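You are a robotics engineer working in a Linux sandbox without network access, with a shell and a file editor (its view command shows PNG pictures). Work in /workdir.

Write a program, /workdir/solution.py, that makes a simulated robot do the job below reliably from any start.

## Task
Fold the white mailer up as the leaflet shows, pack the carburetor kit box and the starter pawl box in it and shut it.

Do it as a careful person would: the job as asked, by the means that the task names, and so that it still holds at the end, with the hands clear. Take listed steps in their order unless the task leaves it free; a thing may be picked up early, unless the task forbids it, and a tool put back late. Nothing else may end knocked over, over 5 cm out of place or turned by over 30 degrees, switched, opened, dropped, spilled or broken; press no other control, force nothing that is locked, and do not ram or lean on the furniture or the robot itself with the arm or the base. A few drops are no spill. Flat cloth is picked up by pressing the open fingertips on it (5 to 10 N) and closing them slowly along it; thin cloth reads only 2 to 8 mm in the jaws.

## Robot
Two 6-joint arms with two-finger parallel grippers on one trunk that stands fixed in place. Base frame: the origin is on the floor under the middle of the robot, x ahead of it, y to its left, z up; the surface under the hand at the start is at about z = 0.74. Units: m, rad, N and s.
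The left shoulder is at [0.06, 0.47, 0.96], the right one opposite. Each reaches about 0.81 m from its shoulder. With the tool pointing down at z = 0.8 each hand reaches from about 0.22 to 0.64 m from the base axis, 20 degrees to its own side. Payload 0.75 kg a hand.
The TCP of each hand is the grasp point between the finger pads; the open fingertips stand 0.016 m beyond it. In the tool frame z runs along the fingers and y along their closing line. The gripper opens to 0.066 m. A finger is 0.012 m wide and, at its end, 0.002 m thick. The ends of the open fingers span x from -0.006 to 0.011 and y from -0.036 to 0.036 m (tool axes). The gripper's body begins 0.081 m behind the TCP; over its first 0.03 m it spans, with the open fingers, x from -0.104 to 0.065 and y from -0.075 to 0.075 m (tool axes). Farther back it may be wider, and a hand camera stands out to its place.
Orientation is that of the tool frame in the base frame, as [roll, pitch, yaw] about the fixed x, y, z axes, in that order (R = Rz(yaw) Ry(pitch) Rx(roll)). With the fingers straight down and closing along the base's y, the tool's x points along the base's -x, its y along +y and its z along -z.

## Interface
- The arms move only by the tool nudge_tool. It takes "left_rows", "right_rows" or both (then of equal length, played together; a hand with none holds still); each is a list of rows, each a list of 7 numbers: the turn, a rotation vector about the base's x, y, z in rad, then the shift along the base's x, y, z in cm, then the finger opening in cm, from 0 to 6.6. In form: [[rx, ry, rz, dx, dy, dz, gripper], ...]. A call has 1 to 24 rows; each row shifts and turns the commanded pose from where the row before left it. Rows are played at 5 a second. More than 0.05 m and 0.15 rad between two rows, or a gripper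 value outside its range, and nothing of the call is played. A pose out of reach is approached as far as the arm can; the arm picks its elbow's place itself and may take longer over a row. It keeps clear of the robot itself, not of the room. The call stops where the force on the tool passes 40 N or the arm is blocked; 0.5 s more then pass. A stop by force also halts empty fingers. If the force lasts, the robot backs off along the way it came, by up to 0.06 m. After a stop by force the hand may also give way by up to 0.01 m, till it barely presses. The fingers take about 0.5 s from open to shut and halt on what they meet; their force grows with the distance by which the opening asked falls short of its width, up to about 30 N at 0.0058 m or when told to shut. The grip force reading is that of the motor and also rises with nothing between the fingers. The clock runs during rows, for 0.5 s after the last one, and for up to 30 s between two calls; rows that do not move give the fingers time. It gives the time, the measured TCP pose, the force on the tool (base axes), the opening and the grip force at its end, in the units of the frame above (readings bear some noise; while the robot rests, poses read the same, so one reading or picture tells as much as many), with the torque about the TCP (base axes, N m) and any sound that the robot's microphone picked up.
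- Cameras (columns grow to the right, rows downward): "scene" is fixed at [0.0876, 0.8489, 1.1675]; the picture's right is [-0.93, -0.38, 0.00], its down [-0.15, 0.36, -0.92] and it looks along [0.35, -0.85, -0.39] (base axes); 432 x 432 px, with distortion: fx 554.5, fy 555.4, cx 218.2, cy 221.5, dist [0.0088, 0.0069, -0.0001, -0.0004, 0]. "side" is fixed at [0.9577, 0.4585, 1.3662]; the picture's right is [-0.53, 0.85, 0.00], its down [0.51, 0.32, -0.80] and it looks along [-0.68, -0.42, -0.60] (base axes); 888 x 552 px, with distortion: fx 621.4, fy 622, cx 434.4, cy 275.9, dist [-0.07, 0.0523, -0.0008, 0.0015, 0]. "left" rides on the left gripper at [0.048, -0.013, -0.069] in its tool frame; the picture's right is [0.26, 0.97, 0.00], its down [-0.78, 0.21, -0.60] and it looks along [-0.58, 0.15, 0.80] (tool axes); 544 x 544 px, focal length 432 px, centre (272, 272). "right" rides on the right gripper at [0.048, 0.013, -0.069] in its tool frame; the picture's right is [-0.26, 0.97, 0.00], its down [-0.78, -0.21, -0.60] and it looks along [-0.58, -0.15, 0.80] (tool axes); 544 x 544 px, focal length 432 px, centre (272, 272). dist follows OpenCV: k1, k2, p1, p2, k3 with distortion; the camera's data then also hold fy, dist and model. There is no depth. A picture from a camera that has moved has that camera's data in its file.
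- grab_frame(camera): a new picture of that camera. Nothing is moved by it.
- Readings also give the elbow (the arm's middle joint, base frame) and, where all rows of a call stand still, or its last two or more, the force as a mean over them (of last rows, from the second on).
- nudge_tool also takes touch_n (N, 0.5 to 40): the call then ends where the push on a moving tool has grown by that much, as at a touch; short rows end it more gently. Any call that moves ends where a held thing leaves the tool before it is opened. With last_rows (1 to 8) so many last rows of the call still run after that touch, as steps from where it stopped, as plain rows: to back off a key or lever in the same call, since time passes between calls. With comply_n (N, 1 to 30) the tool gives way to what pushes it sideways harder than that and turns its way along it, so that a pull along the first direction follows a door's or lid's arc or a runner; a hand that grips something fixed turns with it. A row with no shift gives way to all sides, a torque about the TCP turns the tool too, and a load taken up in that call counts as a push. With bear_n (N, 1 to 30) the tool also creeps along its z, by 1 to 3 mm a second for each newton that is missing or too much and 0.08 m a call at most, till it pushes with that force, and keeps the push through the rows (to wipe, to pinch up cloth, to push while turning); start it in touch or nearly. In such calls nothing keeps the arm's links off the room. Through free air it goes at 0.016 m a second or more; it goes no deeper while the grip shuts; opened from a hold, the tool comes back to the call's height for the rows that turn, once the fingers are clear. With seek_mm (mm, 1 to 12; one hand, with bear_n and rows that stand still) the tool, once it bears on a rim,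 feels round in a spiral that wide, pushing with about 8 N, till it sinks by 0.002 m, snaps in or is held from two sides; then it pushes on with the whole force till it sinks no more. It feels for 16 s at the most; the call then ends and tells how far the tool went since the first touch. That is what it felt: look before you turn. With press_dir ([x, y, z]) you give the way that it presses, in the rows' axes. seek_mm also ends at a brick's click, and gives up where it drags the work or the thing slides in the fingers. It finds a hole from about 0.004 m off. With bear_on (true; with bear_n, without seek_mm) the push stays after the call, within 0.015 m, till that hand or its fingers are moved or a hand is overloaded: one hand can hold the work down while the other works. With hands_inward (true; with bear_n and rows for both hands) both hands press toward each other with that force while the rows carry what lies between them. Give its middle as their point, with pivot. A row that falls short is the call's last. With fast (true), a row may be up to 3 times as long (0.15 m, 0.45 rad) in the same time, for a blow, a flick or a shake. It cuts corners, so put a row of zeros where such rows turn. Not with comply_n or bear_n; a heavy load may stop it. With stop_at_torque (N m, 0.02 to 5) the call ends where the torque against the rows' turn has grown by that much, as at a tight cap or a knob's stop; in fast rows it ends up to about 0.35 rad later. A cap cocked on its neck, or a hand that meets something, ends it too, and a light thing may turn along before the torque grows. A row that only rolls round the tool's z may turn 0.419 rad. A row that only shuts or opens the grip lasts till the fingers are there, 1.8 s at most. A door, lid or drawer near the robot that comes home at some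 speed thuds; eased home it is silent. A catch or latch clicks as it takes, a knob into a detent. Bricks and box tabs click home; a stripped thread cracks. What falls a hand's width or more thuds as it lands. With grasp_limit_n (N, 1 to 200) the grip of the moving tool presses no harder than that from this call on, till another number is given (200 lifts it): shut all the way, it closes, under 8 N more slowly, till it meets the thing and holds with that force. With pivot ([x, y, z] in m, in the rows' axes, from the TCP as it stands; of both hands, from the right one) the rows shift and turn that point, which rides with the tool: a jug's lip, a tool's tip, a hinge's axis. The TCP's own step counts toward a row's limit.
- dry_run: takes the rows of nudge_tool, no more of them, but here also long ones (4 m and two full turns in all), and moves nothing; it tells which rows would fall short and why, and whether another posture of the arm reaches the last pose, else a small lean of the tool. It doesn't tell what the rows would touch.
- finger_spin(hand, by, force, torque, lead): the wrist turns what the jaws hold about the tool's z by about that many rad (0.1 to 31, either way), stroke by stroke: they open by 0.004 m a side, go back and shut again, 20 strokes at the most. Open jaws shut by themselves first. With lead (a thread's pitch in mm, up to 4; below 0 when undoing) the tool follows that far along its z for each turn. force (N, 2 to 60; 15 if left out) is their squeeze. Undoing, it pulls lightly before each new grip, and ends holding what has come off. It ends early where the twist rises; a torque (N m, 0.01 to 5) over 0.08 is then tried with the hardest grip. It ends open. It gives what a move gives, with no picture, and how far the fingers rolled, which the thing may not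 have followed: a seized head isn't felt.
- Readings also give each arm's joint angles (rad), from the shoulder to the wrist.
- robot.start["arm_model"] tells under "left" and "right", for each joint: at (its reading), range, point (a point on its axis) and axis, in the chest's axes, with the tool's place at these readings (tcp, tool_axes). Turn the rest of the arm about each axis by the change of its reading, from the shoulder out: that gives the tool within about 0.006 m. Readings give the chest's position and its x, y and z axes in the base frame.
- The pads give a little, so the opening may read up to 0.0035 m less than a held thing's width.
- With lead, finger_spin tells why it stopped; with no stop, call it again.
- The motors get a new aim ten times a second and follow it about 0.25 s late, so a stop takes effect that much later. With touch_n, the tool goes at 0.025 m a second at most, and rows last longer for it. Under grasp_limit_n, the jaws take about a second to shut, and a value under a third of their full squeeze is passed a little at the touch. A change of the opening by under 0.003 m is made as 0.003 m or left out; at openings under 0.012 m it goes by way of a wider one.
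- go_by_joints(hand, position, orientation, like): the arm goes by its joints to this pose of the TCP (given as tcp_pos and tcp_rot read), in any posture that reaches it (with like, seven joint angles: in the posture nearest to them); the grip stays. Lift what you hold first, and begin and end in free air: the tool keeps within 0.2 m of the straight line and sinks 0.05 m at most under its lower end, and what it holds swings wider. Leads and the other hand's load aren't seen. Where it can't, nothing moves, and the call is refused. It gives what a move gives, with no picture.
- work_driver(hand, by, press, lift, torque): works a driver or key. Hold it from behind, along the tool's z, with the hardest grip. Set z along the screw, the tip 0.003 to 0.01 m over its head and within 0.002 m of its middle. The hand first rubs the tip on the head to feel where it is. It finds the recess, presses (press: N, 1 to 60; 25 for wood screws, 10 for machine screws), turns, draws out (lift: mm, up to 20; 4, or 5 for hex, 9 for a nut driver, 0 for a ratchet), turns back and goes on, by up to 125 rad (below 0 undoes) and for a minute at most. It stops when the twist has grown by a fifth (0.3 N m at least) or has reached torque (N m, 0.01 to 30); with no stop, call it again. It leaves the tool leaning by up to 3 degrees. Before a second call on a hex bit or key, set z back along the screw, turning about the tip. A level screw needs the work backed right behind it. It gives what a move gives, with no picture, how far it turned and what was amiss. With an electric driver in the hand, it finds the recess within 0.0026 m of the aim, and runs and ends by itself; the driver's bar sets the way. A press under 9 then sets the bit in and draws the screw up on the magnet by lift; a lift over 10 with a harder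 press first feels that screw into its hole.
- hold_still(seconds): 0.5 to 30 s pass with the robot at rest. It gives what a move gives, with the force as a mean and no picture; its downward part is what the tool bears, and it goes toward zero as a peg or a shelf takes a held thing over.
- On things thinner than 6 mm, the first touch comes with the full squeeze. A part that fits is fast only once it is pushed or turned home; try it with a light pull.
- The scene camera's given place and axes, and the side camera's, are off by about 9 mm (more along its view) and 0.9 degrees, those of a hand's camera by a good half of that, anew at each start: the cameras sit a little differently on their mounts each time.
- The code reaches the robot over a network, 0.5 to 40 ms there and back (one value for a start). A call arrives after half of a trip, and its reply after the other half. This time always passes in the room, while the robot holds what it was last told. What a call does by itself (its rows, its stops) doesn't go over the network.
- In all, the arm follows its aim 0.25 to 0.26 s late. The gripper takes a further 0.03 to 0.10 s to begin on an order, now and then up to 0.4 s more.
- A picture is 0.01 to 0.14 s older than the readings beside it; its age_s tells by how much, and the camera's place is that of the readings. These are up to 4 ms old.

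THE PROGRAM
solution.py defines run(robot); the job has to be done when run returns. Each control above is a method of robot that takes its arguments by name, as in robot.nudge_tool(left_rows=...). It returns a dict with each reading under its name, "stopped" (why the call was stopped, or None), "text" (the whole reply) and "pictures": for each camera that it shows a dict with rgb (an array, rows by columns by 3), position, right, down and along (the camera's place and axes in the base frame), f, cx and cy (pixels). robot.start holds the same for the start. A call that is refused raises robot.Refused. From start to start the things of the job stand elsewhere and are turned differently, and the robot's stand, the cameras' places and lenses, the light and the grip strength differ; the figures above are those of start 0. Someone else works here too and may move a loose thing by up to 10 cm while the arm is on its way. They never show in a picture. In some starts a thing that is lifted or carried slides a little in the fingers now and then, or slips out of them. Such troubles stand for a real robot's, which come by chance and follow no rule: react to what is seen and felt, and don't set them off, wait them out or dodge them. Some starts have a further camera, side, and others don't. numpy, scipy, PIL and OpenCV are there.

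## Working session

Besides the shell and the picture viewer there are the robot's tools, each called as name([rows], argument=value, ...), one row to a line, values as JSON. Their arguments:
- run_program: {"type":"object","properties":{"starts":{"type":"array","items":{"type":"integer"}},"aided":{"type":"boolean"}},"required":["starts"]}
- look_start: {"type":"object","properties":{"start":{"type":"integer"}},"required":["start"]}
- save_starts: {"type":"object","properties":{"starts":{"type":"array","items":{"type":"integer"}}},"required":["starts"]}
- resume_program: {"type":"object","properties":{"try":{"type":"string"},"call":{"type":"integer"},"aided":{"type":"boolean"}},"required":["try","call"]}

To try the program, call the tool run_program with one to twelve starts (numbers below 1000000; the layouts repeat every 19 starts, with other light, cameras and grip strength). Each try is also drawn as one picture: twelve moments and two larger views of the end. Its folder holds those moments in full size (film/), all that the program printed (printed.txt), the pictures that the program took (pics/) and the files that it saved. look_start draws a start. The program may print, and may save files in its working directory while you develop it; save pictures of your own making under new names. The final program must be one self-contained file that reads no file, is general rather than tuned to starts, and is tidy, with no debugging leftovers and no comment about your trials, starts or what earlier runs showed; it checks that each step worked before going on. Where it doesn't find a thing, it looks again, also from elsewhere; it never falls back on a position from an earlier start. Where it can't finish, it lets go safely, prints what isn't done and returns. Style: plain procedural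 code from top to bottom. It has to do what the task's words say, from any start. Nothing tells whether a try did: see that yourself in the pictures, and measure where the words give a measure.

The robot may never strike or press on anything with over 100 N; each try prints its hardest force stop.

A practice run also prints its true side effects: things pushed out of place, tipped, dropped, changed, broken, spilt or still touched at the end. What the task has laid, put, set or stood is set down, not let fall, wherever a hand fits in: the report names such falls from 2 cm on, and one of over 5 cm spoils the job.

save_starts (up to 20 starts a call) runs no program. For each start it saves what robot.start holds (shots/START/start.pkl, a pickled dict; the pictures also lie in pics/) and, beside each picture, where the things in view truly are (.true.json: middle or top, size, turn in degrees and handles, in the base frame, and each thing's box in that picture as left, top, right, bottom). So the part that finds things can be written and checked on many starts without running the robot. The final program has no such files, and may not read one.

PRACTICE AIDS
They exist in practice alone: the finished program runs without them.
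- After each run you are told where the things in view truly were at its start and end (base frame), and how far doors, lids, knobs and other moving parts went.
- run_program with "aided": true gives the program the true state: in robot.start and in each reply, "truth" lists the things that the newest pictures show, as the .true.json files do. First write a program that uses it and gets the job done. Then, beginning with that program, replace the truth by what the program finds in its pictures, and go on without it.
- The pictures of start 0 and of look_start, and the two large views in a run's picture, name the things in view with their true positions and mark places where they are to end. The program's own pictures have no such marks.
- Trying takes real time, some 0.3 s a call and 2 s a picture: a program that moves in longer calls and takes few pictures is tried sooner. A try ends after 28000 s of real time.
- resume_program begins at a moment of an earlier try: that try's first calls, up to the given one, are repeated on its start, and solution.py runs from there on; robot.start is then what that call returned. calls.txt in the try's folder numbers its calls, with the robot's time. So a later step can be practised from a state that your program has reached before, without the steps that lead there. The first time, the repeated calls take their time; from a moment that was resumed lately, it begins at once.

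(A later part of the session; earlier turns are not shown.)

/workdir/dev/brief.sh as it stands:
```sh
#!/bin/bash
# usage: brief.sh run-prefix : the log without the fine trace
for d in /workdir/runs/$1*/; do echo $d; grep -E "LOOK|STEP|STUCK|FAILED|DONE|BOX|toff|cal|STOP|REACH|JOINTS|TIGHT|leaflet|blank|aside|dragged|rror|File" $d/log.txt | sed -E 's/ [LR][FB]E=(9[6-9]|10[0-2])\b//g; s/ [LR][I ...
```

```bash
cd /workdir; dev/brief.sh 052
```

```text
/workdir/runs/052_start18/
  ('blank', 0.9001820683479309, array([ 0.418, -0.016,  2.461])) 
  ('cal', 8, [1.6, 1.7, 3.0, 1.4, 1.8, 0.9, 1.3, 1.2], [[14, 3, -7, -18, -23, -22, -1, -2, -1, -1, 1, 0, 0, 6, 0], [-8, -4, 4, -25, 33, -13, 1, 2, -3, -1, 0, 0, -4, 1, 0]]) 
toff [2.0, -5.3, -0.8]
  ('leaflet', (0.7460000000000002)) 
BOX carb [374.5, 299.4, -136.8] 0
  ('aside', array([0.538, 0.299, 0.749]), (0.028286423933660685)) 
BOX star [391.1, -412.9, -46.8] 0
  ('STEP', 'slide the blank between the arms')
  ('dragged', 0.35) l:(30,-64,2.3) e(-14,1,10) F[-7,4,3] r:(-45,121,1.9) e(4,-12,12) F[-1,-5,8] 
LOOK 73 [421.5, 22.7, 164.2] moved [23.0, 1.3, -14.9]  
  ('STEP', 'slide the blank between the arms')
  ('dragged', 0.5) l:(-18,-72,2.6) e(-10,6,10) F[-3,-2,5] r:(4,128,1.8) e(1,-16,13) F[14,1,15] 
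LOOK 99 [429.7, 38.6, 188.2] moved [42.8, 11.7, -21.4]  
  ('STEP', 'slide the blank between the arms')
  ('dragged', 0.75) l:(-60,-57,2.4) e(-5,8,10) F[0,6,1] r:(48,112,1.6) e(-8,-16,13) F[8,-6,15] 
LOOK 125 [430.6, 35.6, 209.2] moved [51.2, 20.9, -29.1]  
  ('STEP', 'slide the blank between the arms')
  ('dragged', 1) l:(-84,-35,2.4) e(-2,10,10) F[0,2,-2] r:(71,88,1.8) e(-15,-15,12) F[7,-9,14] 
LOOK 152 [411.4, 20.9, 230.2] moved [41.4, 20.9, -24.8]  
  ('STEP', 'slide the blank between the arms')
  ('dragged', 1) l:(-96,-18,2.4) e(-6,15,10) F[-1,6,3] r:(82,74,1.7) e(-8,-0,12) F[9,-6,15] 
LOOK 178 [381.2, 6.3, 247.2] moved [11.2, 6.3, -7.8]  
  ('STEP', 'slide the blank between the arms')
  ('dragged', 1) l:(-104,-3,2.4) e(-7,14,11) F[1,9,4] r:(87,58,1.6) e(-10,-4,11) F[5,-6,13] 
LOOK 204 [372.2, 2.4, 251.2] moved [2.2, 2.4, -3.8]  
  ('cal', 16, [2.8, 1.1, 0.7, 1.7, 1.1, 1.8, 3.1, 1.1, 3.3, 1.1, 2.0, 1.2, 3.0, 2.8, 1.6, 1.1], [[24, 7, -9, -18, -24, -10, -1, 1, 1, -1, 0, 0, 5, 6, 0], [2, 3, 3, -25, 33, -3, 1, -1, 2, -2, 0, 0, -3, 3, -1]]) 
toff [-2.7, -3.7, -0.5]
BOX carb [533.1, 301.7, 90.5] 0
BOX star [388.4, -412.0, -46.5] 0
  ('STEP', 'fold the back')
   TIGHT right ['start_wall:96'] 0
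LOOK 282 [367.3, 7.3, 252.5] moved [0.0, 4.0, 1.0] RBE=18 back=41 
  ('STEP', 'fold the back')
LOOK 308 [366.3, 6.3, 252.5] moved [-1.0, -1.0, 0.0] back=81 
  ('STEP', 'fold the front')
LOOK 337 [368.3, 4.2, 252.5] moved [2.0, -2.0, 0.0] LFE=21 front=52 back=80 
  ('STEP', 'fold the front')
   TIGHT left ['true_look:76'] -26
   TIGHT right ['true_look:76'] -1
REACH right hand out of reach, approached as f
FAILED the right hand was stopped on its way
calls 359 pics 65 cpu 20 real 690
```

```bash
cd /workdir; wc -l src/* dev/*.py; cat src/a_base.py
```

```text
   239 src/a_base.py
   109 src/b_model.py
   118 src/b_route.py
   234 src/c_see.py
   114 src/d_cal.py
     7 src/e_look.py
   421 src/f_fold.py
   193 src/g_pack.py
    96 src/h_job.py
    23 dev/cal1.py
    40 dev/cal2.py
    41 dev/cal3.py
    58 dev/clear.py
    15 dev/d1.py
    12 dev/d2.py
    36 dev/d3.py
    14 dev/d4.py
   153 dev/exp.py
    52 dev/fing.py
    11 dev/fr3.py
    10 dev/fr4.py
    13 dev/fric.py
    19 dev/geo0.py
    13 dev/handview.py
    52 dev/kin.py
    16 dev/kp.py
    11 dev/lib.py
    74 dev/model.py
    14 dev/mont.py
    64 dev/mv.py
    25 dev/off.py
    26 dev/rect0.py
    18 dev/sag.py
    21 dev/sag2.py
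     8 dev/t_search.py
    15 dev/t_top.py
  2385 total
import cv2
import numpy as np
from scipy.ndimage import map_coordinates
from scipy.optimize import least_squares
from scipy.spatial.transform import Rotation

# ---------------------------------------------------------------- figures

TABLE = 0.74
CARD = 0.0028
SIDE = {"left": 1, "right": -1}
OTHER = {"left": "right", "right": "left"}
FIXED = ("scene", "side")
EX, EY, EZ = np.eye(3)

UPPER_ARM, FOREARM, HAND = np.hypot(0.3, 0.06), 0.3, 0.1997
TIP = np.array([0.0036, 0.0, 0.016])  # middle of the fingers' ends, from the TCP
STIFFNESS = np.array([70.0, 265.0, 227.0, 78.0, 75.0, 30.0])  # of each joint, N m / rad
OPEN = 66.0

NOW = {}  # the robot, its last reply and what is known of the mailer
ARM = {}  # per hand: command, grip and calibration


class Stuck(Exception):
    """A step that cannot be finished."""


# ---------------------------------------------------------------- geometry

def unit(v):
    v = np.asarray(v, float)
    return v / np.linalg.norm(v)


def rot(v):
    return cv2.Rodrigues(np.asarray(v, float))[0]


def rotvec(R):
    return Rotation.from_matrix(R).as_rotvec()


def turn(axis, degrees):
    return rot(np.asarray(axis, float) * np.radians(degrees))


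def tilted(azimuth, tilt, spin=0.0):
    """Tool axes: leaning by tilt from straight down, pointing toward azimuth, spun about z."""
    return turn(EZ, azimuth) @ turn(EY, 180 - tilt) @ turn(EZ, spin)


def shoulder(hand):
    return np.array([0.06, 0.47 * SIDE[hand], 0.96])


def forward(hand, q):
    """TCP pose for six joint angles."""
    s = -SIDE[hand]
    R = rot(EZ * s * q[0]) @ rot(EY * q[1])
    p = shoulder(hand) + R @ [0.06, 0, 0.3]
    R = R @ rot(EY * q[2]) @ rot(EZ * s * q[3])
    p = p + R[:, 2] * FOREARM
    R = R @ rot(EY * q[4]) @ rot(EZ * s * q[5])
    return p + R[:, 2] * HAND, R


def inverse(hand, p, R):
    """Joint angles for a TCP pose; the arm is stretched out where the pose is too far."""
    s = -SIDE[hand]
    w = p - HAND * R[:, 2] - shoulder(hand)
    d = min(np.linalg.norm(w), UPPER_ARM + FOREARM - 1e-5)
    heading, crank = np.arctan2(w[1], w[0]), np.arctan2(0.06, 0.3)
    lift = np.arctan2(np.hypot(w[0], w[1]), w[2]) - crank
    lift -= np.arccos((UPPER_ARM ** 2 + d * d - FOREARM ** 2) / (2 * UPPER_ARM * d))
    elbow = np.pi + crank - np.arccos((UPPER_ARM ** 2 + FOREARM ** 2 - d * d) / (2 * UPPER_ARM * FOREARM))
    M = (rot(EZ * heading) @ rot(EY * (lift + elbow))).T @ R
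    return np.array([s * heading, lift, elbow, s * np.arctan2(M[1, 2], M[0, 2]),
                     np.arccos(np.clip(M[2, 2], -1, 1)), s * np.arctan2(M[2, 1], -M[2, 0])])


def tip_from_joints(hand, q, cal=None):
    """True fingertip pose for joint readings. cal: joint offsets, shoulder shift, tool shift."""
    cal = ARM[hand]["cal"] if cal is None else cal
    p, R = forward(hand, q + cal[:6])
    return p + cal[6:9] + R @ (TIP + cal[9:12]), R


def joints_for_tip(hand, pose):
    cal = ARM[hand]["cal"]
    p, R = pose
    return inverse(hand, p - cal[6:9] - R @ (TIP + cal[9:12]), R) - cal[:6]


def read_pose(hand, reply):
    return np.array(reply[hand + "_tcp_pos"]), Rotation.from_euler("xyz", reply[hand + "_tcp_rot"]).as_matrix()


def joints(hand):
    return inverse(hand, *read_pose(hand, NOW["reply"]))


def tip(hand):
    return tip_from_joints(hand, joints(hand))


def reachable(hand, pose):
    q = joints_for_tip(hand, pose)
    return q[2] > 0.5 and abs(q[3]) < 2.6 and 0.2 < q[4] < 2.1 and abs(q[5]) < 2.95


def jacobian(hand, q):
    return np.array([tip_from_joints(hand, q + step)[0] - tip_from_joints(hand, q - step)[0]
                     for step in np.eye(6) * 1e-4]).T / 2e-4


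def pressed(hand, pose, force):
    """The pose to aim at, so that the soft arm pushes with this force on something at that pose."""
    q = joints_for_tip(hand, pose)
    return tip_from_joints(hand, q + jacobian(hand, q).T @ force / STIFFNESS)


def droop(q):
    """How far each joint gives under the arm's own weight."""
    s, c = np.sin(q[1] + q[2]), np.cos(q[1] + q[2])
    elbow = 0.06 * np.cos(q[1]) + 0.3 * np.sin(q[1])
    hand = 0.3 * s + 0.1 * (np.cos(q[4]) * s + np.sin(q[4]) * np.cos(q[3]) * c)
    return np.array([0, 0.063 * elbow + 0.026 * hand, 0.03 * hand, -0.02 * np.sin(q[4]) * np.sin(q[3]) * s,
                     0.007 * (np.sin(q[4]) * c + np.cos(q[4]) * np.cos(q[3]) * s), 0])


def trail(q):
    """How far each joint trails its aim by friction."""
    return np.array([5.5, 4.0, 6.2, 1.2, 2.0, 5.5]) * 1e-3 + np.abs(droop(q)) * [0, 0.5, 0.2, 0.1, 0, 0]


def blend(a, b, t):
    return a[0] + (b[0] - a[0]) * t, rot(rotvec(b[1] @ a[1].T) * t) @ a[1]


# ---------------------------------------------------------------- moving

def begin(robot):
    NOW.update(robot=robot, reply=robot.start, place=None, folds=dict.fromkeys(PANELS, 0.0), boxes={}, leaflet=0.58,
               carrying=None, clicks=0, locked=[], packed=[])
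    for hand in SIDE:
        ARM[hand] = dict(cal=np.zeros(15), sag=np.zeros(6), mount=nominal_mount(hand), pictures=[],
                         grip=round(robot.start[hand + "_finger_gap"] * 1000, 1))
        position, axes = park_pose(hand)
        NOW["reply"] = robot.go_by_joints(hand=hand, position=position.tolist(),
                                          orientation=Rotation.from_matrix(axes).as_euler("xyz").tolist())
        restart_command(hand)
        ARM[hand]["command"] = (position, axes)


def restart_command(hand):
    """The robot's command is the measured pose at the start and after a stop."""
    arm = ARM[hand]
    arm.update(command=read_pose(hand, NOW["reply"]), aim=joints(hand), goal=tip(hand), way=np.zeros(6))


def play(paths, grips=None, free=False, **options):
    """Play one fingertip pose a row, leading each joint by its friction. True if not stopped.

    After a move in free air the joints' sag is learnt from where they came to rest.
    """
    count = len(next(iter(paths.values())))
    for first in range(0, count, 24):
        rows = {}
        for hand, path in paths.items():
            arm = ARM[hand]
            rows[hand + "_rows"] = []
            for i in range(first, min(first + 24, count)):
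                if grips and hand in grips:
                    arm["grip"] = float(np.broadcast_to(grips[hand], count)[i])
                q = joints_for_tip(hand, path[i])
                arm["way"] = np.clip(arm["way"] + (q - arm["aim"]) / 0.001, -1, 1)
                p, R = forward(hand, q - droop(q) - arm["sag"] + arm["way"] * trail(q))
                spin, shift = rotvec(R @ arm["command"][1].T), p - arm["command"][0]
                spin *= min(1, 0.148 / (np.linalg.norm(spin) + 1e-9))
                shift *= min(1, 0.049 / (np.linalg.norm(shift) + 1e-9))
                rows[hand + "_rows"].append([*map(float, spin), *map(float, shift * 100), arm["grip"] / 10])
                arm.update(aim=q, goal=path[i], command=(arm["command"][0] + shift, rot(spin) @ arm["command"][1]))
        reply = NOW["reply"] = NOW["robot"].nudge_tool(**rows, **options)
        NOW["clicks"] += "click" in reply["text"]
        short = [hand for hand in paths if any(key.startswith(hand + " hand out of reach") for key in reply)]
        if reply["stopped"] or short:
            goals = {hand: ARM[hand]["goal"] for hand in SIDE}
            for hand in SIDE if reply["stopped"] else paths:
                restart_command(hand)
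            if "left the tool" not in (reply["stopped"] or "") or NOW["carrying"]:
                return False
            row = first + int(reply["stopped"].split()[3]) - 1
            rest = {hand: paths[hand][row:] if hand in paths else [goals[hand]] * (count - row) for hand in SIDE}
            return play(rest, {hand: np.broadcast_to(values, count)[row:] for hand, values in (grips or {}).items()}, **options)
    if free:
        for hand in paths:
            arm = ARM[hand]
            arm["aim"] = joints(hand)
            arm["sag"] += 0.5 * (arm["aim"] - inverse(hand, *arm["command"]) - droop(arm["aim"])
                                 + arm["way"] * trail(arm["aim"]) - arm["sag"])
    return True


def spaced(hand, poses, step):
    """Distance along a chain of poses from the hand's last goal on, in rows of step mm."""
    chain = [ARM[hand]["goal"]] + poses
    return [max(np.linalg.norm(b[0] - a[0]) * 1000 / step, np.linalg.norm(rotvec(b[1] @ a[1].T)) / 0.1)
            for a, b in zip(chain, chain[1:])]


def move(step=15.0, grips=None, free=False, options=None, **goals):
    """Straight lines through each hand's pose or list of poses, both hands in step."""
    goals = {hand: goal if isinstance(goal, list) else [goal] for hand, goal in goals.items()}
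    legs = max(len(poses) for poses in goals.values())
    goals = {hand: poses + poses[-1:] * (legs - len(poses)) for hand, poses in goals.items()}
    counts = np.ceil(np.max([spaced(hand, poses, step) for hand, poses in goals.items()], axis=0) + 1e-6)
    paths = {}
    for hand, poses in goals.items():
        chain = [ARM[hand]["goal"]] + poses
        paths[hand] = [blend(a, b, k / n) for a, b, n in zip(chain, chain[1:], counts) for k in np.arange(1, n + 1)]
    return play(paths, grips, free, **(options or {}))


def settle(*hands, within=0.0015):
    """In free air: correct until the fingertips are where they were sent."""
    for _ in range(3):
        off = [hand for hand in hands if np.linalg.norm(tip(hand)[0] - ARM[hand]["goal"][0]) > within]
        if not off:
            return
        play({hand: [ARM[hand]["goal"]] * 2 for hand in off}, free=True)


def grip(rows=3, options=None, **openings):
    play({hand: [ARM[hand]["goal"]] * rows for hand in openings}, openings, **(options or {}))


def gap(hand):
    return NOW["reply"][hand + "_finger_gap"] * 1000
```

```bash
cd /workdir; cat src/b_model.py src/b_route.py
```

```text
# ---------------------------------------------------------------- the mailer's shape

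def mirrored(points, sx=1, sy=1):
    points = [(x * sx, y * sy) for x, y in points]
    return points if sx * sy > 0 else points[::-1]


def blank_panels():
    """name: (parent, point on the crease, its axis, outline), in mm on the flat blank.

    X runs to the right along the floor, Y toward the lid.
    """
    ear = [(85, 55), (128, 55), (131.5, 58.5), (131.5, 102.5), (107, 117.5), (85, 118.7)]
    panels = {
        "floor": (None, (0, 0), (1, 0), [(-88.2, -51.5), (88.2, -51.5), (88.2, 51.5), (-88.2, 51.5)]),
        "front": ("floor", (0, -51.5), (-1, 0), [(-85, -120.5), (-10, -120.5), (-7, -113.8), (0, -111), (7, -113.8),
                                                 (10, -120.5), (85, -120.5), (85, -51.5), (-85, -51.5)]),
        "back": ("floor", (0, 51.5), (1, 0), [(-85, 51.5), (85, 51.5), (85, 120.7), (-85, 120.7)]),
        "lid": ("back", (0, 120.7), (1, 0), [(-77, 120.7), (77, 120.7), (77, 220.1), (-77, 220.1)]),
        "flap": ("lid", (0, 220.1), (1, 0), [(-72, 220.1), (72, 220.1), (70, 262), (67.5, 272), (60, 279.5), (50, 282),
                                             (-50, 282), (-60, 279.5), (-67.5, 272), (-70, 262)])}
    for hand, side in SIDE.items():
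        s = -side
        for name, parent, x, outline in (
                ("front ear", "front", 85, mirrored(ear, 1, -1)),
                ("back ear", "back", 85, ear),
                ("outer", "floor", 88.2, [(88.2, -53), (157.3, -53), (157.3, 53), (88.2, 53)]),
                ("top", hand + " outer", 157.3, [(157.3, -49.5), (164.1, -49.3), (164.1, 49.3), (157.3, 49.5)]),
                ("inner", hand + " top", 164.1, [(164.1, -49.3), (231.5, -46.2), (231.5, -9), (234.3, -8), (234.3, 8),
                                                 (231.5, 9), (231.5, 46.2), (164.1, 49.3)]),
                ("wing", "lid", 77, [(77, 123), (86, 124), (96, 127.5), (108, 134), (122, 146.5), (136, 164.5),
                                     (136, 191.5), (77, 213.5)])):
            panels[hand + " " + name] = (parent, (x * s, 0), (0, -s), mirrored(outline, s))
    return panels


PANELS = blank_panels()


def panel_frames(place, folds):
    """Each panel's (R, t) from the flat blank (m, z = 0 in mid card) to the base frame."""
    frames = {"floor": (rot(EZ * place[2]), np.array([place[0], place[1], TABLE + CARD / 2]))}
    for name, (parent, point, axis, _) in PANELS.items():
        if parent:
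            R0, t0 = frames[parent]
            point, R = np.array([*point, 0]) / 1000, turn([*axis, 0], folds.get(name, 0))
            frames[name] = (R0 @ R, t0 + R0 @ (point - R @ point))
    return frames


def blank_outline(step):
    """Points (m) on the flat blank's rim, with their outward normals."""
    polygons = [np.array(panel[3], np.float32) for panel in PANELS.values()]
    points, normals = [], []
    for polygon in polygons:
        for a, b in zip(polygon, np.roll(polygon, -1, 0)):
            length = np.linalg.norm(b - a)
            normal, count = np.array([b[1] - a[1], a[0] - b[0]]) / length, max(int(length / step), 1)
            for t in (np.arange(count) + 0.5) / count:
                p = a + (b - a) * t
                beyond = tuple(map(float, p + normal * 5))
                if length > 3 and all(cv2.pointPolygonTest(other, beyond, False) < 0 for other in polygons):
                    points.append([*p / 1000, CARD / 2])
                    normals.append([*normal, 0])
    return np.array(points), np.array(normals)


RIM, RIM_OUT = blank_outline(5)


def blank_map():
    """The flat blank at 2 px a mm from (-300, -200) on: each panel's number, and 255 off the card."""
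    labels = np.full((1100, 1200), 255, np.uint8)
    for number, panel in enumerate(PANELS.values()):
        cv2.fillPoly(labels, [np.round((np.array(panel[3]) + [300, 200]) * 2).astype(np.int32)], number)
    return labels


LABELS = blank_map()
OFF_CARD = (cv2.distanceTransform((LABELS == 255).astype(np.uint8), cv2.DIST_L2, 5)
            - cv2.distanceTransform(cv2.erode(cv2.dilate((LABELS < 255).astype(np.uint8), np.ones((9, 9))), np.ones((9, 9))), cv2.DIST_L2, 5)) / 2


def on_blank(chart, points):
    """What a chart of the flat blank holds at these points (mm)."""
    cells = np.clip((points[..., :2] + [300, 200]) * 2 + 0.5, 0, [1199, 1099]).astype(int)
    return chart[cells[..., 1], cells[..., 0]]


def off_card(points):
    """How far (mm) these points lie outside the flat blank; inside it, less than zero."""
    return on_blank(OFF_CARD, points)


def at(x, y, z):
    """Base-frame point for mm in the mailer's frame, z from the table."""
    place = NOW["place"]
    return np.array([place[0], place[1], TABLE]) + rot(EZ * place[2]) @ np.array([x, y, z]) / 1000


def pose_at(point, axes):
    """Fingertip pose from a point (mm) and tool axes in the mailer's frame."""
    return at(*point), rot(EZ * NOW["place"][2]) @ axes


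def in_mailer(p):
    return (p - at(0, 0, 0)) @ rot(EZ * NOW["place"][2]) * 1000


# ---------------------------------------------------------------- ways through free air

def hand_blocks(hand, opening):
    """The gripper as boxes (low corner, high corner) in the fingertip frame."""
    lens = -13 * SIDE[hand]
    blocks = [[(-24, -77, -117), (26, 77, -90)], [(20, lens - 12, -109), (63, lens + 12, -87)],
              [(-115, -35, -155), (-40, 35, -110)], [(-42, -38, -250), (30, 38, -117)]]
    for x0, x1, y0, y1, z0, z1 in ((-9, 8, 0, 7, -14, 0), (-15, 12, 1, 14, -30, -14),
                                   (-22, 17, 3, 22, -48, -30), (-29, 24, 5, 28, -90, -48)):
        blocks += [[(x0, opening / 2 + y0, z0), (x1, opening / 2 + y1, z1)],
                   [(x0, -opening / 2 - y1, z0), (x1, -opening / 2 - y0, z1)]]
    return np.array(blocks, float) / 1000


def lattice(low, high, step):
    axes = [np.linspace(a, b, int((b - a) / step) + 2) for a, b in zip(low, high)]
    return np.stack(np.meshgrid(*axes), -1).reshape(-1, len(axes))


def forearm_points(hand, q, pose):
    R = rot(EZ * -SIDE[hand] * q[0]) @ rot(EY * q[1])
    elbow, wrist = shoulder(hand) + R @ [0.06, 0, 0.3], pose[0] - pose[1][:, 2] * (HAND + TIP[2])
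    return wrist + np.linspace(0, 1, 7)[:, None] * (elbow - wrist)


def panel_points(outline):
    polygon = np.array(outline, np.float32)
    points = [p for p in lattice(polygon.min(0), polygon.max(0), 14)
              if cv2.pointPolygonTest(polygon, (float(p[0]), float(p[1])), False) >= 0]
    return np.c_[np.vstack([points, polygon]) / 1000, np.zeros(len(points) + len(polygon))]


PANEL_POINTS = {name: panel_points(panel[3]) for name, panel in PANELS.items()}


def obstacles(hand):
    """Points on the mailer, the small boxes and the other arm, and each point's radius."""
    other = OTHER[hand]
    p, R = pose = tip(other)
    points = [p + lattice(*block, 0.025) @ R.T for block in hand_blocks(other, gap(other))]
    if NOW["place"] is not None:
        points += [t + PANEL_POINTS[name] @ R.T for name, (R, t) in panel_frames(NOW["place"], NOW["folds"]).items()]
    for box in NOW["boxes"].values():
        points.append(box["middle"] + lattice(-box["size"] / 2, box["size"] / 2, 0.02) @ rot(EZ * box["yaw"]).T)
    points = np.vstack(points + [forearm_points(other, joints(other), pose)])
    return points, np.r_[np.zeros(len(points) - 7), np.full(7, 0.05)]


def room(hand, q, blocks, points, radii):
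    """How far (m) the arm at these joint angles is from everything else."""
    p, R = pose = tip_from_joints(hand, q)
    near = np.linalg.norm(points - p + R[:, 2] * 0.11, axis=1) < 0.23
    local = ((points[near] - p) @ R)[:, None]
    beyond = np.maximum(blocks[:, 0] - local, local - blocks[:, 1])
    gaps = np.linalg.norm(np.maximum(beyond, 0), axis=2) + np.minimum(beyond.max(2), 0) - radii[near, None]
    arm = np.linalg.norm(points[:, None] - forearm_points(hand, q, pose), axis=2) - radii[:, None] - 0.045
    picks = np.array(np.meshgrid([0, 1], [0, 1], [0, 1])).reshape(3, -1).T
    x, _, z = (p + blocks[:, picks, [0, 1, 2]].reshape(-1, 3) @ R.T).T
    return min(gaps.min(initial=1), arm.min(), z.min() - TABLE - 0.005, np.maximum(x - 0.17, z - 0.825).min(),
               (NOW["leaflet"] + 0.3 * (z - TABLE) - x).min())


def travel(a, b):
    """Roughly how far (m) the hand's parts go between two sets of joint angles."""
    return np.linalg.norm((b - a) * [0.5, 0.5, 0.45, 0.2, 0.25, 0.14])


def route(hand, start, end, opening):
    """Joint angles to pass on a clear way, by two random trees that grow toward each other."""
    blocks, (points, radii) = hand_blocks(hand, opening), obstacles(hand)
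    ends = [(q, room(hand, q, blocks, points, radii) - 0.003) for q in (start, end)]

    def clear(a, b):
        count = int(travel(a, b) / 0.012) + 1
        for q in a + (b - a) * np.arange(1, count + 1)[:, None] / count:
            needed = min([0.025] + [space + 0.2 * travel(q, tight) for tight, space in ends])
            if room(hand, q, blocks, points, radii) < needed:
                return False
        return True

    if clear(start, end):
        return [start, end]
    random, trees = np.random.default_rng(0), [[[start]], [[end]]]
    for k in range(1200):
        mine, theirs = trees[k % 2], trees[1 - k % 2]
        target = start + (end - start) * random.uniform() + random.normal(size=6) * [0.3, 0.25, 0.3, 0.3, 0.3, 0.3]
        target = np.clip(target, [-3, -3, 0.5, -2.7, 0.25, -2.95], [3, 3, 2.6, 2.7, 2.0, 2.95])
        branch = min(mine, key=lambda way: travel(way[-1], target))
        new = branch[-1] + (target - branch[-1]) * min(1, random.uniform(0.03, 0.15) / travel(branch[-1], target))
        if not clear(branch[-1], new):
            continue
        mine.append(branch + [new])
        meeting = min(theirs, key=lambda way: travel(way[-1], new))
        if clear(new, meeting[-1]):
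            way = mine[-1] + meeting[::-1] if k % 2 == 0 else meeting + mine[-1][::-1]
            short = [0]
            while short[-1] < len(way) - 1:
                short.append(next(i for i in range(len(way) - 1, short[-1], -1)
                                  if i == short[-1] + 1 or clear(way[short[-1]], way[i])))
            return [way[i] for i in short]
    raise Stuck("no clear way for the %s hand" % hand)


def fly(hand, pose, opening=None):
    """Through free air and round what stands in the way, joint by joint."""
    opening = ARM[hand]["grip"] if opening is None else opening
    way = route(hand, joints_for_tip(hand, ARM[hand]["goal"]), joints_for_tip(hand, pose),
                opening if opening > 0 else max(gap(hand), 0) * (ARM[hand]["grip"] == 0))
    path = []
    for a, b in zip(way, way[1:]):
        poses = [tip_from_joints(hand, a + (b - a) * t) for t in np.linspace(0, 1, 9)]
        count = 2 + int(8 * max(max(np.linalg.norm(u[0] - v[0]) / 0.03, np.linalg.norm(rotvec(u[1] @ v[1].T)) / 0.115)
                                for u, v in zip(poses, poses[1:])))
        path += [tip_from_joints(hand, a + (b - a) * t) for t in [*np.arange(1, count) / count, 1 - 0.3 / count, 1]]
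    if not play({hand: path}, {hand: opening}, free=True):
        raise Stuck("the %s hand was stopped on its way" % hand)
```

```bash
cd /workdir; cat src/c_see.py src/d_cal.py src/e_look.py
```

```text
# ---------------------------------------------------------------- cameras

def camera_as_read(picture):
    axes = np.c_[picture["right"], picture["down"], picture["along"]]
    return np.array(picture["position"], float), Rotation.from_matrix(axes).as_matrix()


def project(points, camera, picture):
    local = (points - camera[0]) @ camera[1]
    depth = np.maximum(local[..., 2], 1e-3)
    x, y = local[..., 0] / depth, local[..., 1] / depth
    if "dist" in picture:
        k1, k2, p1, p2, k3 = picture["dist"]
        r = np.minimum(x * x + y * y, 1.2)
        m = 1 + k1 * r + k2 * r * r + k3 * r ** 3
        x, y = x * m + 2 * p1 * x * y + p2 * (r + 2 * x * x), y * m + p1 * (r + 2 * y * y) + 2 * p2 * x * y
    return np.stack([x * picture["f"] + picture["cx"] - 0.5,
                     y * picture.get("fy", picture["f"]) + picture["cy"] - 0.5], -1)


def sample(image, uv):
    return map_coordinates(image, [uv[..., 1], uv[..., 0]], order=1, mode="nearest")


def inside(uv, picture, margin=3):
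    height, width = picture["rgb"].shape[:2]
    return (uv.min(-1) > margin) & (uv[..., 0] < width - 1 - margin) & (uv[..., 1] < height - 1 - margin)


def nominal_mount(hand):
    """The hand camera's pose in the fingertip frame, as designed."""
    s = SIDE[hand]
    axes = np.c_[[0.256 * s, 0.9666, 0], [-0.7757, 0.2056 * s, -0.5967], [-0.5768, 0.1528 * s, 0.8024]]
    return np.array([0.0478, -0.0127 * s, -0.0692]) - TIP, Rotation.from_matrix(axes).as_matrix()


def hand_camera(hand, q, cal=None):
    cal = ARM[hand]["cal"] if cal is None else cal
    p, R = tip_from_joints(hand, q, cal)
    place, axes = ARM[hand]["mount"]
    return p + R @ place, R @ rot(cal[12:15]) @ axes


def snap(name):
    """A new picture; a hand's picture carries the joint readings and the finger opening."""
    picture = dict(NOW["robot"].grab_frame(camera=name)["pictures"][name], name=name)
    if name in SIDE:
        picture.update(joints=joints(name), gap=gap(name))
    return picture


def camera_of(picture):
    if picture["name"] in SIDE:
        return hand_camera(picture["name"], picture["joints"])
    return NOW.get(picture["name"]) or camera_as_read(picture)


def strongest_steps(image, uv, normals, reach, skip=None):
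    """Along each normal, where the image falls most steeply, and by how much."""
    s = np.arange(-reach - 2, reach + 2.1, 0.5)
    spots = uv[:, None] + normals[:, None] * s[None, :, None]
    values = sample(image, spots)
    fall, s = values[:, :-4] - values[:, 4:], s[2:-2]
    if skip is not None:
        fall[sample(skip, spots)[:, 2:-2] > 0] = 0
    best = np.argmax(fall * (1 - 0.3 * np.abs(s) / (reach + 2)), 1)
    top = fall[np.arange(len(best)), best]
    weight = np.maximum(fall - 0.6 * top[:, None], 0) * (np.abs(np.arange(len(s)) - best[:, None]) < 5)
    return uv + normals * ((weight * s).sum(1) / (weight.sum(1) + 1e-9))[:, None], top


def finger_edges(picture, mount):
    """Pixels on the fingers' outlines near their ends, with outward normals."""
    corners = np.array([[8.5, 2.3, 0], [16.6, 19.8, -40], [8.5, 0, 0], [-1.3, 0, 0], [-15.7, 4.1, -40]])
    points, normals = [], []
    for s in (-1, 1):
        ends = (corners + [-TIP[0] * 1000, picture["gap"] / 2, 0]) * [1, s, 1] / 1000
        for a, b, sign, count in ((0, 1, 1, 12), (2, 3, -1, 6), (3, 4, -1, 12)):
            uv = project(ends[a] + (ends[b] - ends[a]) * np.linspace(0.1, 0.8, count)[:, None], mount, picture)
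            along = unit(uv[-1] - uv[0])
            points.append(uv)
            normals.append(np.tile(np.array([along[1], -along[0]]) * s * sign, (count, 1)))
    return np.vstack(points), np.vstack(normals)


def fit_mount(hand, pictures):
    """Where the camera sits on the hand, from the open fingers' outlines in its pictures."""
    place, axes = nominal_mount(hand)
    picture = pictures[0]
    red = np.percentile([p["rgb"][..., 0] for p in pictures], 75, axis=0)
    dark = -cv2.GaussianBlur(np.minimum(red, 130).astype(np.float32), (0, 0), 0.8)
    x = np.zeros(6)

    def mount(x):
        return place + x[:3] * 0.004, rot(x[3:] * 0.007) @ axes

    for reach in (70, 50, 30, 15, 8, 4, 3):
        uv, normals = finger_edges(picture, mount(x))
        found, fall = strongest_steps(dark, uv, normals, reach)
        good = (fall > 12) & inside(uv, picture)
        x = least_squares(lambda x: np.r_[((finger_edges(picture, mount(x))[0] - found) * normals).sum(1)[good]
                                          / max(reach / 6, 0.5), x], x, loss="soft_l1").x
    ARM[hand]["mount"] = mount(x)


def finger_mask(picture):
    """Where the picture's own fingers may be."""
    mask = np.zeros(picture["rgb"].shape[:2], np.uint8)
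    if picture["name"] in SIDE:
        body = np.array([[-6.5, -1, 1.5], [6.5, -1, 1.5], [-6.5, 4, 1.5], [6.5, 4, 1.5], [-24, 2, -50], [18, 2, -50],
                         [-24, 26, -50], [18, 26, -50], [-33, 2, -75], [20, 2, -62], [-33, 36, -75], [20, 36, -62]])
        for s in (-1, 1):
            uv = project((body + [0, picture["gap"] / 2, 0]) * [1, s, 1] / 1000, ARM[picture["name"]]["mount"], picture)
            cv2.fillConvexPoly(mask, cv2.convexHull(np.clip(uv, -5000, 5000).astype(np.int32)), 1)
    return mask


def from_above(picture, camera, xs, ys, height):
    """The picture laid on a level plane (rows along ys, columns along xs), and where it is valid."""
    gx, gy = np.meshgrid(xs, ys)
    points = np.dstack([gx, gy, np.full_like(gx, height)])
    uv = project(points, camera, picture).astype(np.float32)
    rgb = cv2.remap(cv2.GaussianBlur(picture["rgb"], (0, 0), 0.8), uv[..., 0], uv[..., 1], cv2.INTER_LINEAR)
    hidden = cv2.remap(finger_mask(picture), uv[..., 0], uv[..., 1], cv2.INTER_NEAREST)
    ahead = (points - camera[0]) @ camera[1][:, 2] > 0.02
    return rgb.astype(np.float32), inside(uv, picture) & ahead & (hidden == 0)


# ---------------------------------------------------------------- the flat blank

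def paleness(rgb):
    """High on white card and paper, low on wood, whether lit or shaded."""
    return np.log((rgb[..., 2] + 6.0) / (rgb[..., 0] + 6.0))


def pale_limit(picture):
    """The paleness midway between that of the wood and that of the card, for this picture's camera."""
    key = "limit " + picture["name"]
    if key not in NOW:
        uv = [project(at(0, 0, 0) + (RIM + RIM_OUT * 0.008 * way) @ rot(EZ * NOW["place"][2]).T, camera_of(picture), picture) for way in (1, -1)]
        NOW[key] = np.mean([np.median(sample(paleness(picture["rgb"]), u[inside(u, picture)])) for u in uv])
    return NOW[key]


def search_blank(picture, camera, near=None):
    """The flat blank's place (x, y, yaw) whose rim best parts pale card from brown wood."""
    cell = 0.004
    xs, ys = np.arange(-0.15, 0.9, cell), np.arange(-0.7, 0.7, cell)
    rgb, valid = from_above(picture, camera, xs, ys, TABLE + CARD)
    valid &= rgb[..., 0] > 45
    pale = paleness(rgb)
    weight = cv2.GaussianBlur(valid.astype(np.float32), (0, 0), 1.5)
    pale = cv2.GaussianBlur(pale * valid, (0, 0), 1.5) / (weight + 1e-3)
    slope = np.dstack([cv2.Sobel(pale, -1, 1, 0), cv2.Sobel(pale, -1, 0, 1)]) / 8
    slope *= ((weight > 0.8) / np.maximum(np.linalg.norm(slope, axis=2), 0.05))[..., None]
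    half, best = 75, (-1.0, None)
    yaws = np.arange(-180, 180, 3.0) if near is None else np.degrees(near[2]) + np.arange(-21, 22, 3.0)
    gx, gy = np.meshgrid(xs[half:-half], ys[half:-half])
    allowed = gx > 0.12 if near is None else np.hypot(gx - near[0], gy - near[1]) < 0.13
    for yaw in yaws:
        R = turn(EZ, yaw)
        spots = np.round((RIM @ R.T)[:, :2] / cell).astype(int) + half
        pattern = np.zeros((2 * half + 1, 2 * half + 1, 2), np.float32)
        pattern[spots[:, 1], spots[:, 0]] = -(RIM_OUT @ R.T)[:, :2]
        score = cv2.matchTemplate(slope.astype(np.float32), pattern, cv2.TM_CCORR) * allowed / len(RIM)
        k = np.unravel_index(score.argmax(), score.shape)
        if score[k] > best[0]:
            best = (float(score[k]), np.array([gx[k], gy[k], np.radians(yaw)]))
    return best


def fit_camera_to_blank(picture, camera, place, reaches=(30, 20, 12, 8, 5, 4, 3)):
    """The camera's pose in the blank's frame, its covariance and the count of rim points that fit."""
    R, t = panel_frames(place, {})["floor"]
    start = (R.T @ (camera[0] - t), R.T @ camera[1])
    rgb = picture["rgb"].astype(np.float32)
    blue = cv2.GaussianBlur(np.log(rgb[..., 2] + 8), (0, 0), 0.8)
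    skip = finger_mask(picture) | cv2.dilate((cv2.blur(rgb[..., 0], (3, 3)) < 40).astype(np.uint8), np.ones((5, 5)))
    x = np.zeros(6)

    def moved(x):
        return start[0] + x[:3], rot(x[3:]) @ start[1]

    for reach in reaches:
        uv = project(RIM, moved(x), picture)
        along = project(RIM + np.cross(EZ, RIM_OUT) * 1e-3, moved(x), picture) - uv
        normals = -np.c_[along[:, 1], -along[:, 0]] / (np.linalg.norm(along, axis=1)[:, None] + 1e-9)
        facing = ((moved(x)[0] - RIM) * RIM_OUT).sum(1) > 0
        rim = RIM - np.outer(facing, EZ) * CARD * 0.3
        found, fall = strongest_steps(blue, uv, normals, reach, skip)
        seen = inside(uv, picture) & (sample(skip, uv) == 0)
        good = seen & (fall > 0.15)
        if good.sum() < 25:
            return None
        scale = max(reach / 6, 0.5) * np.where(facing[good], 3.0, 1.0)
        fit = least_squares(lambda x: np.r_[((project(rim[good], moved(x), picture) - found[good])
                                             * normals[good]).sum(1) / scale, x[:3] / 0.02, x[3:] / 0.08],
                            x, loss="cauchy", x_scale=[0.01] * 3 + [0.03] * 3)
        x = fit.x
    fitting = int((np.abs(fit.fun[:-6]) < 2.5).sum())
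    if fitting < 0.6 * seen.sum():
        return None
    return moved(x), np.linalg.inv(fit.jac.T @ fit.jac) * 4, fitting


def fit_arms(views, place):
    """Both arms' calibration and the blank's place, from pictures with known poses over the blank."""
    spread = np.array([0.02] * 3 + [0.07] * 3 + [0.005] * 3 + [0.001] * 3 + [0.005] * 3)
    weights = [np.linalg.inv(np.linalg.cholesky(cov + np.diag([4e-4 ** 2] * 3 + [1.5e-3 ** 2] * 3)))
               for _, _, cov in views]

    def unpack(x):
        both = np.r_[np.zeros(6), x[30:33] * 0.005, np.zeros(6)]
        return ({"left": x[:15] * spread + both, "right": x[15:30] * spread + both},
                place + x[33:] * [0.05, 0.05, 0.2])

    def errors(x):
        cals, where = unpack(x)
        R, t = rot(EZ * where[2]), np.array([where[0], where[1], TABLE + CARD / 2])
        out = [x]
        for (picture, seen, _), weight in zip(views, weights):
            p, axes = hand_camera(picture["name"], picture["joints"], cals[picture["name"]])
            out.append(weight @ np.r_[R.T @ (p - t) - seen[0], rotvec(R.T @ axes @ seen[1].T)])
        return np.concatenate(out)

    x = least_squares(errors, np.zeros(36), max_nfev=8).x
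    fit = least_squares(errors, x, loss="soft_l1", f_scale=2.0, max_nfev=25)
    cals, NOW["place"] = unpack(fit.x)
    for hand in SIDE:
        ARM[hand]["cal"] = cals[hand]
        ARM[hand]["goal"] = tip_from_joints(hand, ARM[hand]["aim"])
    return np.linalg.norm(fit.fun[36:].reshape(-1, 6), axis=1)


# ---------------------------------------------------------------- first look and calibration

# ways to look at the blank: veer from the shoulder's line, tilt, spin (degrees), and distance (m)
VIEWS = [(0, 0, 0, 0.36), (20, 30, 60, 0.24), (-25, 25, 90, 0.33), (25, 42, 130, 0.3),
         (25, 25, -90, 0.33), (0, 10, -45, 0.24), (-25, 42, -130, 0.3), (0, 30, -110, 0.22)]


def park_pose(hand):
    return np.array([0.32, 0.36 * SIDE[hand], 0.97]), tilted(-20 * SIDE[hand], 0)


def heading(hand, point):
    d = point - shoulder(hand)
    return np.degrees(np.arctan2(d[1], d[0]))


def view_pose(hand, target, axes, distance):
    """The fingertip pose with these axes whose camera looks at target from that distance."""
    place, camera_axes = ARM[hand]["mount"]
    return target - axes @ camera_axes[:, 2] * distance - axes @ place, axes


def hand_points(pose, opening=OPEN):
    """Corners of the fingers and the gripper's body."""
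    half = opening / 2
    corners = [[x, s * (half + y), z] for s in (-1, 1)
               for x, y, z in ((-5, 2, 0), (5, 2, 0), (-30, 30, -68), (18, 30, -68))]
    corners += [[x, s * y, z] for s in (-1, 1)
                for x, y, z in ((-30, 75, -97), (62, 40, -97), (20, 75, -97), (-108, 25, -97), (-108, 25, -150))]
    return pose[0] + np.array(corners) / 1000 @ pose[1].T


def roomy(hand, pose):
    """In reach, and clear of the robot's own platform and of the leaflet."""
    points = hand_points(pose)
    rise = np.maximum(points[:, 2] - TABLE, 0)
    return (reachable(hand, pose) and np.all((points[:, 0] > 0.185) | (points[:, 2] > 0.87))
            and np.all(points[:, 0] < 0.56 + 0.3 * rise))


def park(*hands):
    for hand in hands:
        fly(hand, park_pose(hand), OPEN)


def find_blank():
    """The flat blank's rough place, from the fixed cameras and, if need be, from the hands'."""
    pictures = [snap(name) for name in FIXED if name in NOW["robot"].start["pictures"]]
    score, place = max((search_blank(p, camera_of(p)) for p in pictures), key=lambda found: found[0])
    for hand, x in (("left", 0.34), ("right", 0.34), ("left", 0.44), ("right", 0.44)):
        if score > 0.3:
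            break
        fly(hand, view_pose(hand, np.array([x, 0, TABLE]), tilted(-60 * SIDE[hand], 0), 0.42), OPEN)
        picture = snap(hand)
        score, place = max((score, place), search_blank(picture, camera_of(picture)), key=lambda found: found[0])
        park(hand)
    trace(("blank", score, place))
    if score < 0.2:
        raise Stuck("the flat mailer was not found")
    NOW["place"] = place


def calibrate(angles):
    """Learn from pictures of the flat blank where the hands and the fixed cameras truly are. Gives the pictures."""
    pictures, views = [], []
    for hand, s in SIDE.items():
        for veer, tilt, spin, distance in angles:
            for back in (0, 0.04, 0.08, 0.12):
                target = at(0, 45, 0) + [0, s * back, 0]
                pose = view_pose(hand, target, tilted(heading(hand, target) + veer * s, tilt, spin * s), distance)
                if roomy(hand, pose):
                    fly(hand, pose)
                    pictures.append(snap(hand))
                    break
        park(hand)
        ARM[hand]["pictures"] += [p for p in pictures if p["name"] == hand]
        fit_mount(hand, ARM[hand]["pictures"])
    for picture in pictures:
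        camera = camera_of(picture)
        fit = fit_camera_to_blank(picture, camera, search_blank(picture, camera, NOW["place"])[1])
        if fit:
            views.append((picture, fit[0], fit[1]))
    if min(sum(view[0]["name"] == hand for view in views) for hand in SIDE) < 2:
        raise Stuck("the hands' cameras did not see the flat mailer well")
    errors = fit_arms(views, NOW["place"])
    trace(("cal", len(pictures), np.round(errors, 1).tolist(), [np.round(ARM[h]["cal"] * 1000).astype(int).tolist() for h in SIDE]))
    for name in FIXED:
        if name in NOW["robot"].start["pictures"]:
            picture = snap(name)
            camera = camera_of(picture)
            fit = fit_camera_to_blank(picture, camera, search_blank(picture, camera, NOW["place"])[1], (12, 8, 5, 4, 3, 2))
            if fit:
                R, t = panel_frames(NOW["place"], {})["floor"]
                NOW[name] = (t + R @ fit[0][0], R @ fit[0][1])
            pictures.append(picture)
    return pictures


def find_leaflet(pictures):
    """How far ahead the leaflet's foot stands: the first long run of paper beyond the blank."""
    cell = 0.004
    xs, ys = np.arange(0.45, 0.85, cell), np.arange(-0.45, 0.45, cell)
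    local = in_mailer(np.dstack([*np.meshgrid(xs, ys), np.full((len(ys), len(xs)), TABLE)]))
    votes, seen = 0, 0
    for picture in pictures:
        rgb, valid = from_above(picture, camera_of(picture), xs, ys, TABLE)
        valid &= rgb[..., 0] > 45
        votes, seen = votes + (valid & (paleness(rgb) > pale_limit(picture))), seen + valid
    paper = (votes > 0.5 * seen) & (off_card(local) > 12)
    runs = np.flatnonzero(paper.sum(0) * cell > 0.12)
    if len(runs):
        NOW["leaflet"] = max(xs[runs[0]] - 0.008, 0.56)


# ---------------------------------------------------------------- looking at the work

def look_pose(hand):
    target = np.array([np.clip(at(0, 15, 0)[0], 0.33, 0.42), np.clip(at(0, 15, 0)[1], -0.1, 0.1), TABLE + 0.04])
    return view_pose(hand, target, tilted(-58 * SIDE[hand], 8), 0.37)
```

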